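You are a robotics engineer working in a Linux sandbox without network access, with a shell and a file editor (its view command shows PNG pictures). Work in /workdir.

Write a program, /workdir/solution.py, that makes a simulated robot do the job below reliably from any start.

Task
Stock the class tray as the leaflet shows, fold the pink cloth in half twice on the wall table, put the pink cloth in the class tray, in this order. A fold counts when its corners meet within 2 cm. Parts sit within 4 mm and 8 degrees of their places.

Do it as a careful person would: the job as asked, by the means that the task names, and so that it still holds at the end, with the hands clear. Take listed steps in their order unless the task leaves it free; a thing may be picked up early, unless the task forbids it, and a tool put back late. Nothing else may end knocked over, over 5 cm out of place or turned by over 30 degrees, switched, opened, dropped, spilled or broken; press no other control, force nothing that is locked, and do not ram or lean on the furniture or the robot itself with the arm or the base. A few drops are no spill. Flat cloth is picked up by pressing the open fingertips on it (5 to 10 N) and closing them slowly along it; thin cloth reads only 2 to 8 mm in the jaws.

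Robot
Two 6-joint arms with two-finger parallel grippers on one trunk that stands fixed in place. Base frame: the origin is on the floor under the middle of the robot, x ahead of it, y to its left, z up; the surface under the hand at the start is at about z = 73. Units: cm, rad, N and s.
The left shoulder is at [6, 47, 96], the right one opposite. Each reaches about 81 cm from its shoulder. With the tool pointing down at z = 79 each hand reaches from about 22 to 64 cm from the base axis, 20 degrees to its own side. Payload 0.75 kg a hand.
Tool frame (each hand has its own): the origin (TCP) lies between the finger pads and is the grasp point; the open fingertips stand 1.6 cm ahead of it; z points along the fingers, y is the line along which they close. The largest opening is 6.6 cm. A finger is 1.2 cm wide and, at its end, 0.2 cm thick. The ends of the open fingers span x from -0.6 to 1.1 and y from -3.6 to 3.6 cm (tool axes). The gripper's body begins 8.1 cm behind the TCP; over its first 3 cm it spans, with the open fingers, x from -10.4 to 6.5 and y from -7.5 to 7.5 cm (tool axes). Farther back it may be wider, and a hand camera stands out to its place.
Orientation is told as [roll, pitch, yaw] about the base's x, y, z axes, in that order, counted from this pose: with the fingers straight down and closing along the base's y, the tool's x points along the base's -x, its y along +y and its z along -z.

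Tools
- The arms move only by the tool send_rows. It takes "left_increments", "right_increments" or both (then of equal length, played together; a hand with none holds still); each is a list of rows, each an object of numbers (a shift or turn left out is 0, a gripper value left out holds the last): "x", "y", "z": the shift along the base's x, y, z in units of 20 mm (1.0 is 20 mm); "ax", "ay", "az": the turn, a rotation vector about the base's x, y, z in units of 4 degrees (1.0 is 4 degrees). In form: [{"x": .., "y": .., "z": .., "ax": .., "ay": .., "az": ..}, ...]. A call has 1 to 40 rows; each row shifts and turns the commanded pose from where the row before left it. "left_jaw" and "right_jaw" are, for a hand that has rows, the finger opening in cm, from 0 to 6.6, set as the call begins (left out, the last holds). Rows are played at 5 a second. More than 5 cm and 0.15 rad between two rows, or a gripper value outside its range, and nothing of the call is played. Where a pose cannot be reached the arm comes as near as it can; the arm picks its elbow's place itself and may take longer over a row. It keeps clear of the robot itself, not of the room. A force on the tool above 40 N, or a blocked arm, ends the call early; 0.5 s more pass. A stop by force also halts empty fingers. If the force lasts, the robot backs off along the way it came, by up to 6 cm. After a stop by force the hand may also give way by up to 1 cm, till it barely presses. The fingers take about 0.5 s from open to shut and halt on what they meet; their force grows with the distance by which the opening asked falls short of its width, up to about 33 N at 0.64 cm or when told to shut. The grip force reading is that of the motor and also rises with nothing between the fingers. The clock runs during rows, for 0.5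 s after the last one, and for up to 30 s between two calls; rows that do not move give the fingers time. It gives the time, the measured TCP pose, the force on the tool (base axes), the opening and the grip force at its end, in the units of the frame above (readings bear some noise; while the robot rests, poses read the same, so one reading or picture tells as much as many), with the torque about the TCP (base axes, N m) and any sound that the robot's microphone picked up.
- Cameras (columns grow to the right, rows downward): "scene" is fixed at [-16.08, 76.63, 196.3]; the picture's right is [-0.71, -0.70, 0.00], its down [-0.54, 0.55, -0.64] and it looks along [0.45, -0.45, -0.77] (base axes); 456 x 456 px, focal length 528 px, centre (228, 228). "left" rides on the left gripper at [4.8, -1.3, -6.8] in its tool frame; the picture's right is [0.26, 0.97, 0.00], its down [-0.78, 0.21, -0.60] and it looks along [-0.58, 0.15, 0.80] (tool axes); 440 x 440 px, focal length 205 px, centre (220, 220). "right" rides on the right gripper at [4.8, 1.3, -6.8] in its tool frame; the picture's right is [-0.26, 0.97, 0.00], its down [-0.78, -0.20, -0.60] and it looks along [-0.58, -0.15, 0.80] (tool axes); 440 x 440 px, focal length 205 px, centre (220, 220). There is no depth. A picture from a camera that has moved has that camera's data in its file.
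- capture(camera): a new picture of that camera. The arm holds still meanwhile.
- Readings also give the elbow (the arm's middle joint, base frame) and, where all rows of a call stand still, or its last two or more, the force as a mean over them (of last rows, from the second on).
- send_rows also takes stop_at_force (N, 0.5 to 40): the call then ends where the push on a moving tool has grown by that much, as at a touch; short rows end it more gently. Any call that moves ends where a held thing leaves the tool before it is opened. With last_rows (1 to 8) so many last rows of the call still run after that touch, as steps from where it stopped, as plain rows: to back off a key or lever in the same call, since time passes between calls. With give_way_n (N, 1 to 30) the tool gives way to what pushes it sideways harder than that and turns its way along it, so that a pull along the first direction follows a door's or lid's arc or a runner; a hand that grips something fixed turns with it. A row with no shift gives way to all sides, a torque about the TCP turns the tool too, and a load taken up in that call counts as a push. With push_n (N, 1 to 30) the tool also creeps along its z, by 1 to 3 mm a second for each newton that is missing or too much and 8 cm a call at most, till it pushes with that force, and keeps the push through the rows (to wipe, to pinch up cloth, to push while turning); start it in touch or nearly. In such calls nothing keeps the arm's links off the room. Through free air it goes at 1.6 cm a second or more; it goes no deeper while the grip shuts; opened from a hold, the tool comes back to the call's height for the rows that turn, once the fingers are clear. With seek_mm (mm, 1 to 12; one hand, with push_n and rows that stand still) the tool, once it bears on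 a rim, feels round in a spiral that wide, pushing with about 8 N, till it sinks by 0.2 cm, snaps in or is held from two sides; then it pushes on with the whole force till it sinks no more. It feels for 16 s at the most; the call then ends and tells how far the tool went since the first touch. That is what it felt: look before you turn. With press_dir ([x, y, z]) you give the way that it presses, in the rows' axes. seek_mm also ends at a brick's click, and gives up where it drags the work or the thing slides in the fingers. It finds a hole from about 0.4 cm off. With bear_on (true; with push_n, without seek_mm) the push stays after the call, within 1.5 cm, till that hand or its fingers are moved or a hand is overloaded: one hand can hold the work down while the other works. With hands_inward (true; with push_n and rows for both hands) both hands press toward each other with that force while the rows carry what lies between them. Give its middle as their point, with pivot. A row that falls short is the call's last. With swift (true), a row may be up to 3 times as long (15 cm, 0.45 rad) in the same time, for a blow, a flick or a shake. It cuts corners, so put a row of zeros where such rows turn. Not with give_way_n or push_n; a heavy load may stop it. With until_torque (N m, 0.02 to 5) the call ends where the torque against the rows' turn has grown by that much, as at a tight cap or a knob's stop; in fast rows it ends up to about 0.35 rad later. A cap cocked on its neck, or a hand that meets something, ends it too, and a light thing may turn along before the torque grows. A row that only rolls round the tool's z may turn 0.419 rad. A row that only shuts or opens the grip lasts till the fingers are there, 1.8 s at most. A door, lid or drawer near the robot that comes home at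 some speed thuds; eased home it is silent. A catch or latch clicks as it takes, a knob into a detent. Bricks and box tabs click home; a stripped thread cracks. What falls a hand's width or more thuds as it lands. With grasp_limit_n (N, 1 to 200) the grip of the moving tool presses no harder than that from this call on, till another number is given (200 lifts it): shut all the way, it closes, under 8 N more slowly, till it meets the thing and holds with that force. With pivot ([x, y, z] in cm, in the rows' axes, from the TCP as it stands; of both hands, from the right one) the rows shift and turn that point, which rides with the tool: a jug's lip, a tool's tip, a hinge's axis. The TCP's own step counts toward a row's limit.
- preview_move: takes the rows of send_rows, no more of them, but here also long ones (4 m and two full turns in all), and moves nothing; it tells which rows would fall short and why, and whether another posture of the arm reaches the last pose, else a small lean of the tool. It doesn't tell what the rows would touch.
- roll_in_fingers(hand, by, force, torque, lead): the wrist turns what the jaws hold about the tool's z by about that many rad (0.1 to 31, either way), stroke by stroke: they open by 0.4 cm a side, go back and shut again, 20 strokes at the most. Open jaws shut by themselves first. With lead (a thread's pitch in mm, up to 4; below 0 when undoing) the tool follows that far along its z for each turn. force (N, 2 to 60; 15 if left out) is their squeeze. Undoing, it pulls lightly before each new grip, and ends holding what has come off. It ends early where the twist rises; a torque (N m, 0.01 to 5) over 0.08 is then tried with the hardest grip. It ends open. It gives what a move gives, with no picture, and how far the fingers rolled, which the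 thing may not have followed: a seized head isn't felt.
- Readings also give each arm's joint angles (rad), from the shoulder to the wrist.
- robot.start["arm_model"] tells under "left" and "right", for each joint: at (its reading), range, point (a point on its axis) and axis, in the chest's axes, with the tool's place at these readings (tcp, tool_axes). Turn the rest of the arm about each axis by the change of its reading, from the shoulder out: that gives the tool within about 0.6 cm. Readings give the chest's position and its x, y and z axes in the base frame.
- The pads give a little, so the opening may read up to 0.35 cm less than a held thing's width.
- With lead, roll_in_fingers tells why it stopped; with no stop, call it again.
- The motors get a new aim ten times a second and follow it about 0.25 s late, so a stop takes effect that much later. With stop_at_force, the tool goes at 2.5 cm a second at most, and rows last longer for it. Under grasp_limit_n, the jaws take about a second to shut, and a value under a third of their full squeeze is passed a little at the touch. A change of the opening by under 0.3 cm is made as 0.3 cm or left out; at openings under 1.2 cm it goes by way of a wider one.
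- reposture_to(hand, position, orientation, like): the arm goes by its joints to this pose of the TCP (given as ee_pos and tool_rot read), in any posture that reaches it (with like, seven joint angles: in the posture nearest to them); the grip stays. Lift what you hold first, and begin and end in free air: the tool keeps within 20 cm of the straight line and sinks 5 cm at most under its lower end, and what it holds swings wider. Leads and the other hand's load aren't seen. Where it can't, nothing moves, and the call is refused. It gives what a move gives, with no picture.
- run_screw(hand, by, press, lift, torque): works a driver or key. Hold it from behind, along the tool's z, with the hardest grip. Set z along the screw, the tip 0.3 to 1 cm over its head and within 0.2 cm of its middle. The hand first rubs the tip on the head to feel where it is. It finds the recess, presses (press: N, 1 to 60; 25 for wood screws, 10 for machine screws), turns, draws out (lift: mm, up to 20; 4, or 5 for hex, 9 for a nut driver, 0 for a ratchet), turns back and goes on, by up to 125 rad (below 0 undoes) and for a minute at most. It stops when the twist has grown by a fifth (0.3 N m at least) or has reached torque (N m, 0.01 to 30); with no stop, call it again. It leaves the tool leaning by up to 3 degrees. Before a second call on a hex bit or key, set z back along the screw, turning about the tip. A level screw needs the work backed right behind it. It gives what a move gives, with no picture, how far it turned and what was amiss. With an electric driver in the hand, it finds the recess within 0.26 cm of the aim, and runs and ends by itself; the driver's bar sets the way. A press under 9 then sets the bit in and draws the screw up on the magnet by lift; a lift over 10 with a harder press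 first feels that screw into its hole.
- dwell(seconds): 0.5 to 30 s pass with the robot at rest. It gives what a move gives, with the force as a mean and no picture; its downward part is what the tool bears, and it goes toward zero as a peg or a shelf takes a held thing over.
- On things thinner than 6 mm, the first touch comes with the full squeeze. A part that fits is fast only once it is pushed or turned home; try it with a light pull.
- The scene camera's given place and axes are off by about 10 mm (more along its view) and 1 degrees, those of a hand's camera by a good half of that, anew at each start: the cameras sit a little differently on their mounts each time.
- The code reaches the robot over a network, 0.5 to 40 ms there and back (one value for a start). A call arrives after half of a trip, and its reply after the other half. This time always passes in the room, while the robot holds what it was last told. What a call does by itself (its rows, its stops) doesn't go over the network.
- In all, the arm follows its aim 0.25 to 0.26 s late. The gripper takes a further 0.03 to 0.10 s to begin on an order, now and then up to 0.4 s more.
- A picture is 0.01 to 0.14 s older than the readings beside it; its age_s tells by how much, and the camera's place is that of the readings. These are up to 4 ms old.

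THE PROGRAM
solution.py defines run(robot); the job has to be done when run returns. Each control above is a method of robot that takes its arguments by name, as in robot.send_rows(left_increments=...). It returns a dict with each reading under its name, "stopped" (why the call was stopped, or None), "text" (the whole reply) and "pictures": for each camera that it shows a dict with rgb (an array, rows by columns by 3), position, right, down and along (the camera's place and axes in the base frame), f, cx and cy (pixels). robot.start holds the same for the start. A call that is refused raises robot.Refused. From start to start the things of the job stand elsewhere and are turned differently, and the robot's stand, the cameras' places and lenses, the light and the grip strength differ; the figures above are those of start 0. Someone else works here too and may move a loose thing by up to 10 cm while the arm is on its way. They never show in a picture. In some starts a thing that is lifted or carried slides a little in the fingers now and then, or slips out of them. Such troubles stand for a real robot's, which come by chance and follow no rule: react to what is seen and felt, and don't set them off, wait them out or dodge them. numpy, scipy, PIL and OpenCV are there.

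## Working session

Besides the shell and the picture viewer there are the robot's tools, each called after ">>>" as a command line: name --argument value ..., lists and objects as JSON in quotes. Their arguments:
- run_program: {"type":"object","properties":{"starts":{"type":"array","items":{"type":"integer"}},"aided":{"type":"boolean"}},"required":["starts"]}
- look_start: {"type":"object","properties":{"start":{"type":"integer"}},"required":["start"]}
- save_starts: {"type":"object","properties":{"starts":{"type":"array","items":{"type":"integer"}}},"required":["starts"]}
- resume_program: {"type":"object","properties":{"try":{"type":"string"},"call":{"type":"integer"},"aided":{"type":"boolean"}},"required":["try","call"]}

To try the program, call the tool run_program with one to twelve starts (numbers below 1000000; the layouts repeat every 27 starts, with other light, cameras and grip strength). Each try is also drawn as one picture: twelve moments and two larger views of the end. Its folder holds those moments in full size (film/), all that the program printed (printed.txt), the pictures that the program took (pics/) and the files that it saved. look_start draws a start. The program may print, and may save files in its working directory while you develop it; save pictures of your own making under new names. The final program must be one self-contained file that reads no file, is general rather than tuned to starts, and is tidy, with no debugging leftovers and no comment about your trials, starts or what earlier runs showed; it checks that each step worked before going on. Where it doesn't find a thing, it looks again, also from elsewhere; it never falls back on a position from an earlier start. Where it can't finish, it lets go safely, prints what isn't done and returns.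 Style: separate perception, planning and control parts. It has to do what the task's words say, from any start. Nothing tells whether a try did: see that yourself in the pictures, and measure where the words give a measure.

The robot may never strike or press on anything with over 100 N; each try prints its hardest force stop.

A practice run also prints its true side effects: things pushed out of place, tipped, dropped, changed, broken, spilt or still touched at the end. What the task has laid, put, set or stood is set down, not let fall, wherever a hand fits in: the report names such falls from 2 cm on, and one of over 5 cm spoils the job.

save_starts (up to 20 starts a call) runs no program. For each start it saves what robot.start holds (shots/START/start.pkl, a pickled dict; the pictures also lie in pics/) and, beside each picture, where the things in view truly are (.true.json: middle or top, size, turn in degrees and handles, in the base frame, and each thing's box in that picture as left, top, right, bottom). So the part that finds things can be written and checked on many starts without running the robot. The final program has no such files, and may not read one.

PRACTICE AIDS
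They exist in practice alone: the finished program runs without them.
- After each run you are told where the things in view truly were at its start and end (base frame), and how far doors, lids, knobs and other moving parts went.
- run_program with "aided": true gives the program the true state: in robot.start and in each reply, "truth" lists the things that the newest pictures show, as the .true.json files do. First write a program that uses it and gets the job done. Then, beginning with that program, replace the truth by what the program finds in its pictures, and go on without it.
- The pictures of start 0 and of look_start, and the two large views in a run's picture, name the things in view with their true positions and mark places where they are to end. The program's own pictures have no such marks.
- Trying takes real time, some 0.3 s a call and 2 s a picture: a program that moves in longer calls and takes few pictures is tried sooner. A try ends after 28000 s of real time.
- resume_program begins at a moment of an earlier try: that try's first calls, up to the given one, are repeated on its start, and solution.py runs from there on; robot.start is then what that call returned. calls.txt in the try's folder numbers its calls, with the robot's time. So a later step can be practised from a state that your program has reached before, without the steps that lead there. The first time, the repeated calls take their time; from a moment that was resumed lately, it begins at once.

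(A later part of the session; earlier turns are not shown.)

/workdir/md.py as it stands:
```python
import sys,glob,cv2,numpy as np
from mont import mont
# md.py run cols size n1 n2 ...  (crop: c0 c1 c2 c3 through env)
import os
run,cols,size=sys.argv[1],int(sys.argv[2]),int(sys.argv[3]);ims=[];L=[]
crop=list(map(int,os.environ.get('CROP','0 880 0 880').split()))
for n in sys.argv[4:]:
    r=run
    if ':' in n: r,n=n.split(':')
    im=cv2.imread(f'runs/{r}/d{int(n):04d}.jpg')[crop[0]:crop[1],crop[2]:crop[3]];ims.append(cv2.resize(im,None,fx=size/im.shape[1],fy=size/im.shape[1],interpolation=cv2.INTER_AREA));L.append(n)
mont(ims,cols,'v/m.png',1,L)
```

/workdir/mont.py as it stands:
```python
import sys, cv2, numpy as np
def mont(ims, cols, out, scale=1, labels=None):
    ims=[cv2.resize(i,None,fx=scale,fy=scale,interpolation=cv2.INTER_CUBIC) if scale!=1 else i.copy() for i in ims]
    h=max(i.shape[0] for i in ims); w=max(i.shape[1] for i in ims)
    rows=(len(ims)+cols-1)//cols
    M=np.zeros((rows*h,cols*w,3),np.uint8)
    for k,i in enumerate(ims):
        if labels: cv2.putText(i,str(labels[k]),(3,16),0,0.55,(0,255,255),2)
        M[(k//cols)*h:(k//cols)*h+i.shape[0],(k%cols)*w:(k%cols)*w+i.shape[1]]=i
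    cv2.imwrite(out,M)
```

```bash
cd /workdir; for k in 272 277 281 293; do echo "== $k"; grep -E "^P|strip \[|free end|grip|STOP|Error|LOST|Trouble|TROUB|SHORT" runs/064_start$k/out.txt | cut -c1-200; done
```

```text
== 272
strip [33.45  4.   73.  ] 2.71 35.8 25.7 73.1 | 33.9 -7.5 73.1 | 61.6 -8.4 73.1 | 63.6 23.6 73.1 spread 43.0
strip [35.81 -2.   73.  ] 7.41 39.1 24.7 73.1 | 39.2 -9.3 73.1 | 66.9 -8.6 73.1 | 66.9 23.9 73.1 spread 43.4
  LOST AIM left [-0.18 -3.45  2.17  0.25 -0.4  -0.  ] [0.47 0.69 1.05 0.03 1.36 2.05]
  LOST AIM right [ -0.29  -5.83  14.39   3.68 -11.27  -1.76] [ 1.2   1.12  0.4  -0.05  0.94  1.21]
  106 strip [  nan   nan 62.43 -0.36 63.56 13.65   nan   nan] T 63.4 12.7 73.1 | 29.6 14.7 72.5 | 29.2 13.3 71.7 | 62.2 12.9 73.1 spread 34.2
  108 strip [28.69  0.31 62.54 -0.07 63.53 13.77 29.07 15.65] T 63.4 12.7 73.1 | 29.6 14.7 72.5 | 29.2 13.3 71.8 | 62.2 12.9 73.1 spread 34.2
STOP 110 stopped in row 12 (left hand): the force on the tool passed its limit at 45 N (the readings are from after the stop); the commanded pose is now the measured one
P 111 low 32.7 -0.3 0.1 | -1.1 1.7 -0.5 | -1.5 0.3 -1.2 | 31.5 -0.1 0.1 spread 34.2 4.81 tip [-0.52  4.48  0.86]
STOP 112 stopped in row 5 (left hand): the force on the tool passed its limit at 40 N (the readings are from after the stop); the commanded pose is now the measured one
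P 113 under 32.7 -0.3 0.1 | -1.1 1.7 -0.5 | -1.5 0.3 -1.2 | 31.5 -0.1 0.1 spread 34.2 4.94 tip [-0.79  1.75  0.57] miss [-0.83  3.36  0.95]
P 115 raised 32.7 -0.3 0.1 | -0.9 0.9 2.2 | -1.5 0.3 -1.2 | 31.5 -0.1 0.1 spread 34.2 5.00 tip [ 0.65 -1.49  2.83] miss [0.57 0.12 0.61]
P 120 shut 32.6 -0.2 0.1 | -0.6 1.1 2.3 | -1.6 0.3 -1.2 | 31.5 -0.1 0.1 spread 34.2 0.17 tip [-0.03 -0.04  1.11]
  grip [ 0.2  -2.64 74.11] 9.31 0.90 32.86
P 122 led -2.3 -7.8 3.5 | -3.8 -1.7 36.2 | -6.7 -12.0 24.7 | -3.8 -13.2 3.9 spread 34.3 0.15 tip [-3.73 -2.47 34.64]
P 124 led 2.0 -8.0 0.1 | 5.4 -2.0 10.1 | 5.1 -12.6 0.2 | 1.2 -17.5 0.1 spread 18.9 0.15 tip [ 5.44 -2.69  8.71]
  125 free end [nan nan nan nan nan nan nan nan] T 39.0 1.0 73.1 | 42.3 7.0 83.1 | 42.1 -3.6 73.2 | 38.2 -8.5 73.1 spread 18.9
P 127 closed 1.7 -8.1 0.1 | -0.3 -1.6 2.9 | 3.9 -14.3 0.2 | 1.1 -17.7 0.1 spread 16.4 0.15 tip [ 0.17 -2.7   1.74]
P 133 right off 1.7 -8.1 0.1 | -0.4 -1.6 2.7 | 3.9 -14.3 0.2 | 1.2 -17.7 0.1 spread 16.4 0.15 tip [ 0.02 -2.64  1.57]
P 137 done 1.7 -8.1 0.1 | -1.0 -0.7 0.1 | 3.9 -14.3 0.2 | 1.2 -17.7 0.1 spread 17.1 1.45 tip [-0.15  1.57 10.24]
    raise Trouble("the second fold did not come out even")
<run_path>.Trouble: the second fold did not come out even
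== 277
strip [28.44 -2.   73.  ] 1.08 28.1 26.6 73.1 | 28.8 -6.6 73.1 | 56.5 -5.4 73.1 | 56.0 26.7 73.1 spread 43.0
strip [31.3 -2.  73. ] 6.79 34.4 27.7 73.1 | 34.5 -6.3 73.1 | 62.0 -5.3 73.1 | 61.1 26.5 73.0 spread 43.0
TROUBLE pinch
  133 strip [  nan   nan 59.13 -0.04 60.22 14.11   nan   nan] T 59.7 10.0 73.1 | 26.2 13.2 73.2 | 26.7 18.5 73.1 | 59.7 13.4 73.2 spread 34.1
  135 strip [26.27  0.81 59.31  0.92 60.15 14.74 26.63 19.02] T 59.7 10.0 73.1 | 26.1 13.2 73.2 | 26.7 18.5 73.1 | 59.7 13.4 73.2 spread 34.1
STOP 137 stopped in row 12 (left hand): the force on the tool passed its limit at 41 N (the readings are from after the stop); the commanded pose is now the measured one
P 138 low 33.2 -6.4 0.1 | -0.4 -3.3 0.2 | 0.2 2.1 0.1 | 33.2 -3.0 0.2 spread 34.1 4.88 tip [-0.97  4.48  0.24]
STOP 139 stopped in row 7 (left hand): the force on the tool passed its limit at 40 N (the readings are from after the stop); the commanded pose is now the measured one
P 140 under 33.2 -6.4 0.1 | -0.4 -3.3 0.2 | 0.1 2.1 0.1 | 33.2 -3.0 0.2 spread 34.2 4.56 tip [-0.88  1.15  0.08] miss [-0.91  2.76  0.46]
P 142 raised 33.2 -6.4 0.1 | -0.4 -3.3 0.2 | 0.8 1.3 1.8 | 33.2 -3.0 0.2 spread 33.7 4.60 tip [ 0.47 -1.65  2.56] miss [ 0.39 -0.03  0.33]
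P 147 shut 33.2 -6.4 0.1 | -0.4 -3.2 0.2 | 0.2 2.0 0.1 | 33.2 -3.0 0.2 spread 34.1 0.00 tip [-0.46 -0.27  1.16]
    raise Trouble("the left hand could not take the cloth's corners")
<run_path>.Trouble: the left hand could not take the cloth's corners
== 281
strip [29.29 -8.   73.  ] 4.77 29.0 24.0 73.1 | 31.8 -9.1 73.1 | 59.3 -6.2 73.1 | 56.8 25.8 73.1 spread 42.9
strip [30.05 -2.   73.  ] 6.31 34.5 27.3 73.1 | 33.2 -6.7 73.1 | 60.9 -6.6 73.1 | 62.1 25.2 73.1 spread 43.0
  111 strip [  nan   nan 57.36  1.15 58.16 15.7    nan   nan] T 58.5 15.1 73.1 | 24.8 16.2 72.1 | 25.0 15.9 71.9 | 58.2 14.3 73.1 spread 33.7
  113 strip [24.19  3.01 57.48  1.1  58.12 15.99 24.63 16.79] T 58.5 15.1 73.1 | 24.8 16.2 72.1 | 25.0 15.9 71.8 | 58.2 14.3 73.1 spread 33.7
STOP 115 stopped in row 12 (left hand): the force on the tool passed its limit at 40 N (the readings are from after the stop); the commanded pose is now the measured one
P 116 low 32.9 0.9 0.1 | -0.7 1.9 -1.0 | -0.5 1.6 -1.3 | 32.7 0.1 0.1 spread 33.6 4.88 tip [-0.73  4.54  0.61]
STOP 117 stopped in row 7 (left hand): the force on the tool passed its limit at 40 N (the readings are from after the stop); the commanded pose is now the measured one
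P 118 under 32.9 0.9 0.1 | -0.7 1.9 -1.0 | -0.5 1.6 -1.2 | 32.7 0.1 0.1 spread 33.6 4.68 tip [-1.04  0.49  0.05] miss [-1.06  2.09  0.43]
P 120 raised 32.9 0.9 0.1 | 0.5 -1.3 3.3 | 0.3 -0.6 2.1 | 32.6 0.1 0.1 spread 32.7 4.72 tip [ 0.46 -1.48  2.89] miss [0.39 0.13 0.67]
P 125 shut 32.9 1.0 0.1 | -0.2 1.1 2.2 | -0.3 0.4 1.5 | 32.6 0.1 0.1 spread 33.2 0.20 tip [0.14 0.1  1.23]
  grip [ 0.41 -2.5  74.23] 10.64 0.88 32.48
P 127 led -1.1 -6.7 3.2 | -3.8 -2.0 35.7 | -4.0 -2.8 35.1 | -1.6 -7.8 3.4 spread 32.9 0.18 tip [-3.95 -2.59 34.26]
P 129 led 2.4 -6.8 0.1 | 5.5 -1.9 10.1 | 5.4 -2.7 9.6 | 2.3 -7.4 0.1 spread 11.9 0.18 tip [ 5.39 -2.48  8.79]
  130 free end [nan nan nan nan nan nan nan nan] T 34.2 2.2 73.1 | 37.3 7.1 83.1 | 37.2 6.3 82.6 | 34.1 1.6 73.1 spread 11.9
P 132 closed 2.5 -6.8 0.1 | 0.2 -1.4 2.6 | 0.0 -2.2 1.9 | 2.4 -7.4 0.1 spread 6.9 0.18 tip [ 0.47 -2.48  1.66]
P 138 right off 2.4 -6.8 0.1 | 0.1 -1.4 2.5 | -0.2 -2.1 1.8 | 2.3 -7.5 0.2 spread 6.9 0.18 tip [ 0.29 -2.37  1.46]
P 142 done 2.4 -6.8 0.1 | -0.2 -0.6 0.2 | -0.3 -1.0 0.1 | 2.3 -7.4 0.2 spread 7.2 1.48 tip [ 0.29  1.77 10.2 ]
    raise Trouble("the second fold did not come out even")
<run_path>.Trouble: the second fold did not come out even
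== 293
strip [34.89 -2.   73.  ] 4.77 37.4 28.2 73.1 | 36.9 -5.0 73.1 | 64.6 -4.8 73.1 | 65.2 27.3 73.1 spread 42.9
  LOST AIM left [ 3.24  5.05 -5.16 -3.87  1.2   6.33] [ 0.45  0.72  1.49 -0.64  0.43  0.54]
  LOST AIM right [   4.76   10.65  -12.89 -164.69  -42.25  167.21] [ 0.64  0.93  1.39  2.93  0.37 -3.05]
  LOST AIM left [ 1.68  4.22 -3.4  -3.64 -0.35  5.27] [ 0.48  0.79  1.45 -0.71  0.41  0.63]
  LOST AIM right [   3.68   10.04  -11.28 -166.07  -43.97  168.  ] [ 0.66  1.01  1.32  2.95  0.37 -3.06]
strip [34.8 -2.  73. ] 4.59 37.9 29.0 73.1 | 36.9 -5.0 73.1 | 64.6 -4.8 73.1 | 65.7 27.1 73.1 spread 43.1
  LOST AIM left [ 4.49  6.86 -6.93 -4.27  0.09  7.69] [ 0.41  0.7   1.44 -0.41  0.55  0.29]
  LOST AIM right [   5.16   12.73  -15.18 -165.    -42.22  167.54] [ 0.63  0.89  1.43  2.94  0.37 -3.06]
  LOST AIM left [ 2.82  6.06 -5.02 -4.08 -0.81  6.45] [ 0.44  0.77  1.4  -0.45  0.52  0.36]
  LOST AIM right [   3.98   11.48  -12.85 -166.33  -43.96  168.32] [ 0.65  0.99  1.34  2.96  0.37 -3.07]
strip [34.87  4.   73.  ] 4.74 37.9 29.0 73.1 | 36.9 -5.0 73.1 | 64.6 -4.8 73.1 | 65.7 27.1 73.1 spread 43.1
  LOST AIM left [ 4.42  7.16 -7.   -3.93  0.17  7.45] [ 0.41  0.7   1.44 -0.41  0.55  0.3 ]
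  LOST AIM right [   4.89   12.48  -14.42 -165.29  -42.47  167.82] [ 0.63  0.9   1.42  2.94  0.37 -3.06]
  LOST AIM left [ 2.23  5.01 -4.35 -2.77 -0.94  4.81] [ 0.45  0.79  1.39 -0.47  0.52  0.38]
  LOST AIM right [   3.65   10.03  -11.1  -166.4   -43.9   168.07] [ 0.66  1.01  1.31  2.96  0.37 -3.06]
  148 strip [  nan   nan 63.61  0.35 64.14 14.83   nan   nan] T 64.1 14.7 73.1 | 30.2 16.5 72.9 | 29.7 14.5 72.6 | 63.0 14.4 73.1 spread 34.4
  150 strip [29.8   2.2  63.7   0.15 64.16 14.88 29.7  16.66] T 64.1 14.7 73.1 | 30.2 16.5 72.9 | 29.7 14.5 72.6 | 63.0 14.4 73.1 spread 34.4
STOP 152 stopped in row 12 (left hand): the force on the tool passed its limit at 40 N (the readings are from after the stop); the commanded pose is now the measured one
P 153 low 33.0 0.6 0.1 | -0.9 2.3 -0.1 | -1.5 0.3 -0.3 | 31.8 0.3 0.1 spread 34.5 4.88 tip [-0.56  4.61  0.44]
STOP 154 stopped in row 7 (left hand): the force on the tool passed its limit at 40 N (the readings are from after the stop); the commanded pose is now the measured one
P 155 under 33.0 0.6 0.1 | -0.9 2.3 -0.2 | -1.4 0.3 -0.5 | 31.8 0.3 0.1 spread 34.4 4.96 tip [-0.76  0.45  0.21] miss [-0.8   2.06  0.59]
P 157 raised 33.0 0.6 0.1 | -0.2 1.1 2.6 | -1.4 0.3 -0.6 | 31.8 0.3 0.1 spread 34.4 4.99 tip [ 0.44 -1.52  2.62] miss [0.38 0.09 0.41]
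P 162 shut 33.0 0.6 0.1 | 0.1 1.8 2.7 | -1.4 0.3 -0.7 | 31.8 0.3 0.1 spread 34.4 0.13 tip [0.05 0.11 1.34]
  grip [ 0.03 -2.49 74.34] 10.13 1.31 33.01
P 164 led 1.1 -8.9 3.3 | -4.1 -0.8 35.5 | -1.9 -17.5 26.9 | 1.1 -9.3 3.7 spread 33.6 0.13 tip [-4.22 -2.66 34.73]
P 166 led 2.0 -8.4 0.1 | 5.7 -0.4 9.7 | 6.7 -14.3 0.4 | 2.1 -10.1 0.1 spread 16.8 0.13 tip [ 5.62 -2.31  8.77]
  167 free end [nan nan nan nan nan nan nan nan] T 39.4 0.6 73.1 | 43.1 8.6 82.7 | 44.1 -5.3 73.4 | 39.5 -1.1 73.1 spread 16.8
P 169 closed 0.8 -9.2 0.1 | 0.2 -0.8 3.1 | 6.0 -14.6 0.5 | 1.2 -10.9 0.1 spread 15.2 0.13 tip [-0.06 -2.46  1.74]
P 175 right off 0.8 -9.2 0.1 | 0.0 -0.7 2.9 | 6.0 -14.7 0.3 | 1.2 -10.9 0.1 spread 15.5 0.13 tip [-0.21 -2.41  1.61]
P 179 done 0.8 -9.2 0.1 | -0.2 -0.2 0.3 | 6.0 -14.7 0.3 | 1.2 -10.9 0.1 spread 15.8 1.54 tip [-0.06  1.66 10.35]
    raise Trouble("the second fold did not come out even")
<run_path>.Trouble: the second fold did not come out even
```

```bash
cd /workdir; for d in runs/062_start*/; do grep -E "^P" $d/out.txt | cut -c1-170; done | head -40; for k in 272 277 281 293; do grep -E "tilt|grab|lifted|TROUB" runs/064_start$k/out.txt | cut -c1-200; done;  python md.py 064_start281 3 440 113 116 118 120 127 130
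```

```text
P lean [0, 0] 91
P 110 +0.1 +0.0 +0.3 +0.1 [array([ 0.26, -0.32,  0.04]), array([0.38, 0.4 , 0.34])]
P 113 +3.0 +0.0 +3.1 -3.4 [array([ 0.21, -0.45, -0.05]), array([0.15, 0.59, 0.28])]
P strip [ 4.4 -1. ] [ 0.5 -0.6] 0.21 0.24
P lean [0, 0] 91
P 110 +0.3 +0.0 +0.0 +0.0 [array([ 0.56, -0.51,  0.14]), array([0.37, 0.2 , 0.24])]
P 113 +3.2 +0.0 +3.2 -2.9 [array([ 0.55, -0.66,  0.06]), array([0.38, 0.28, 0.24])]
P strip [ 2.9 -1.6] [-0.1 -0.5] 0.19 0.23
P lean [0, 0] 91
P 110 +0.7 +0.0 +0.4 +0.1 [array([ 0.7 , -0.64,  0.48]), array([0.86, 0.43, 0.29])]
P 113 +3.7 +0.0 +3.4 +0.1 [array([ 0.62, -0.76,  0.35]), array([0.66, 0.59, 0.22])]
P strip [-0.3 -0.3] [0.6 0.6] 0.22 0.18
P lean [0, 4] 91
P 110 -0.1 +0.0 +0.1 +0.0 [array([ 0.18, -0.35,  0.1 ]), array([0.46, 0.7 , 0.25])]
P 113 +3.8 -0.8 +2.9 +0.0 [array([ 0.21, -0.43,  0.03]), array([0.18, 0.86, 0.12])]
P strip [ 2.6 -0.5] [2.7 0.6] 0.20 0.20
  tilt [-1.07, -1.5]
  tilt [-0.61, -0.73]
  tilt [-0.09, -0.19]
  grab [(array([ 0.48, -0.38,  0.24]), 0.19, 0), (array([0.84, 0.67, 0.3 ]), 0.34, 18)]
  lifted [0.19, 0.19]
  tilt [-0.67, -1.12]
  tilt [-0.44, -0.92]
  tilt [0.02, 0.0]
  grab [(array([ 0.28, -0.41, -0.04]), 0.23, 0), (array([0.62, 0.92, 0.14]), 0.86, 6)]
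  lifted [0.2, 0.78]
TROUBLE pinch
  tilt [-0.95, -1.08]
  tilt [-0.54, -0.93]
  tilt [-0.2, -0.1]
  grab [(array([ 0.98, -0.6 , -0.01]), 0.74, 0), (array([0.9 , 0.69, 0.15]), 0.2, 4)]
  lifted [0.35, 0.2]
  tilt [-0.77, -0.26]
  tilt [-0.54, -0.26]
  tilt [-0.3, -0.26]
  tilt [0.1, -0.26]
  tilt [0.1, -0.15]
  tilt [-0.48, -0.15]
  tilt [-0.48, -0.15]
  tilt [-0.13, -0.15]
  grab [(array([ 0.73, -0.55,  0.03]), 0.18, 0), (array([0.35, 0.4 , 0.02]), 0.36, 2)]
  lifted [0.18, 0.22]
  tilt [-0.87, -0.72]
  tilt [-0.47, -0.53]
  tilt [0.05, -0.15]
  tilt [-0.36, -0.15]
  tilt [-0.07, -0.14]
  grab [(array([ 0.84, -0.32, -0.23]), 0.18, 0), (array([0.5 , 0.89, 0.66]), 0.46, 17)]
  lifted [0.18, 0.18]
```

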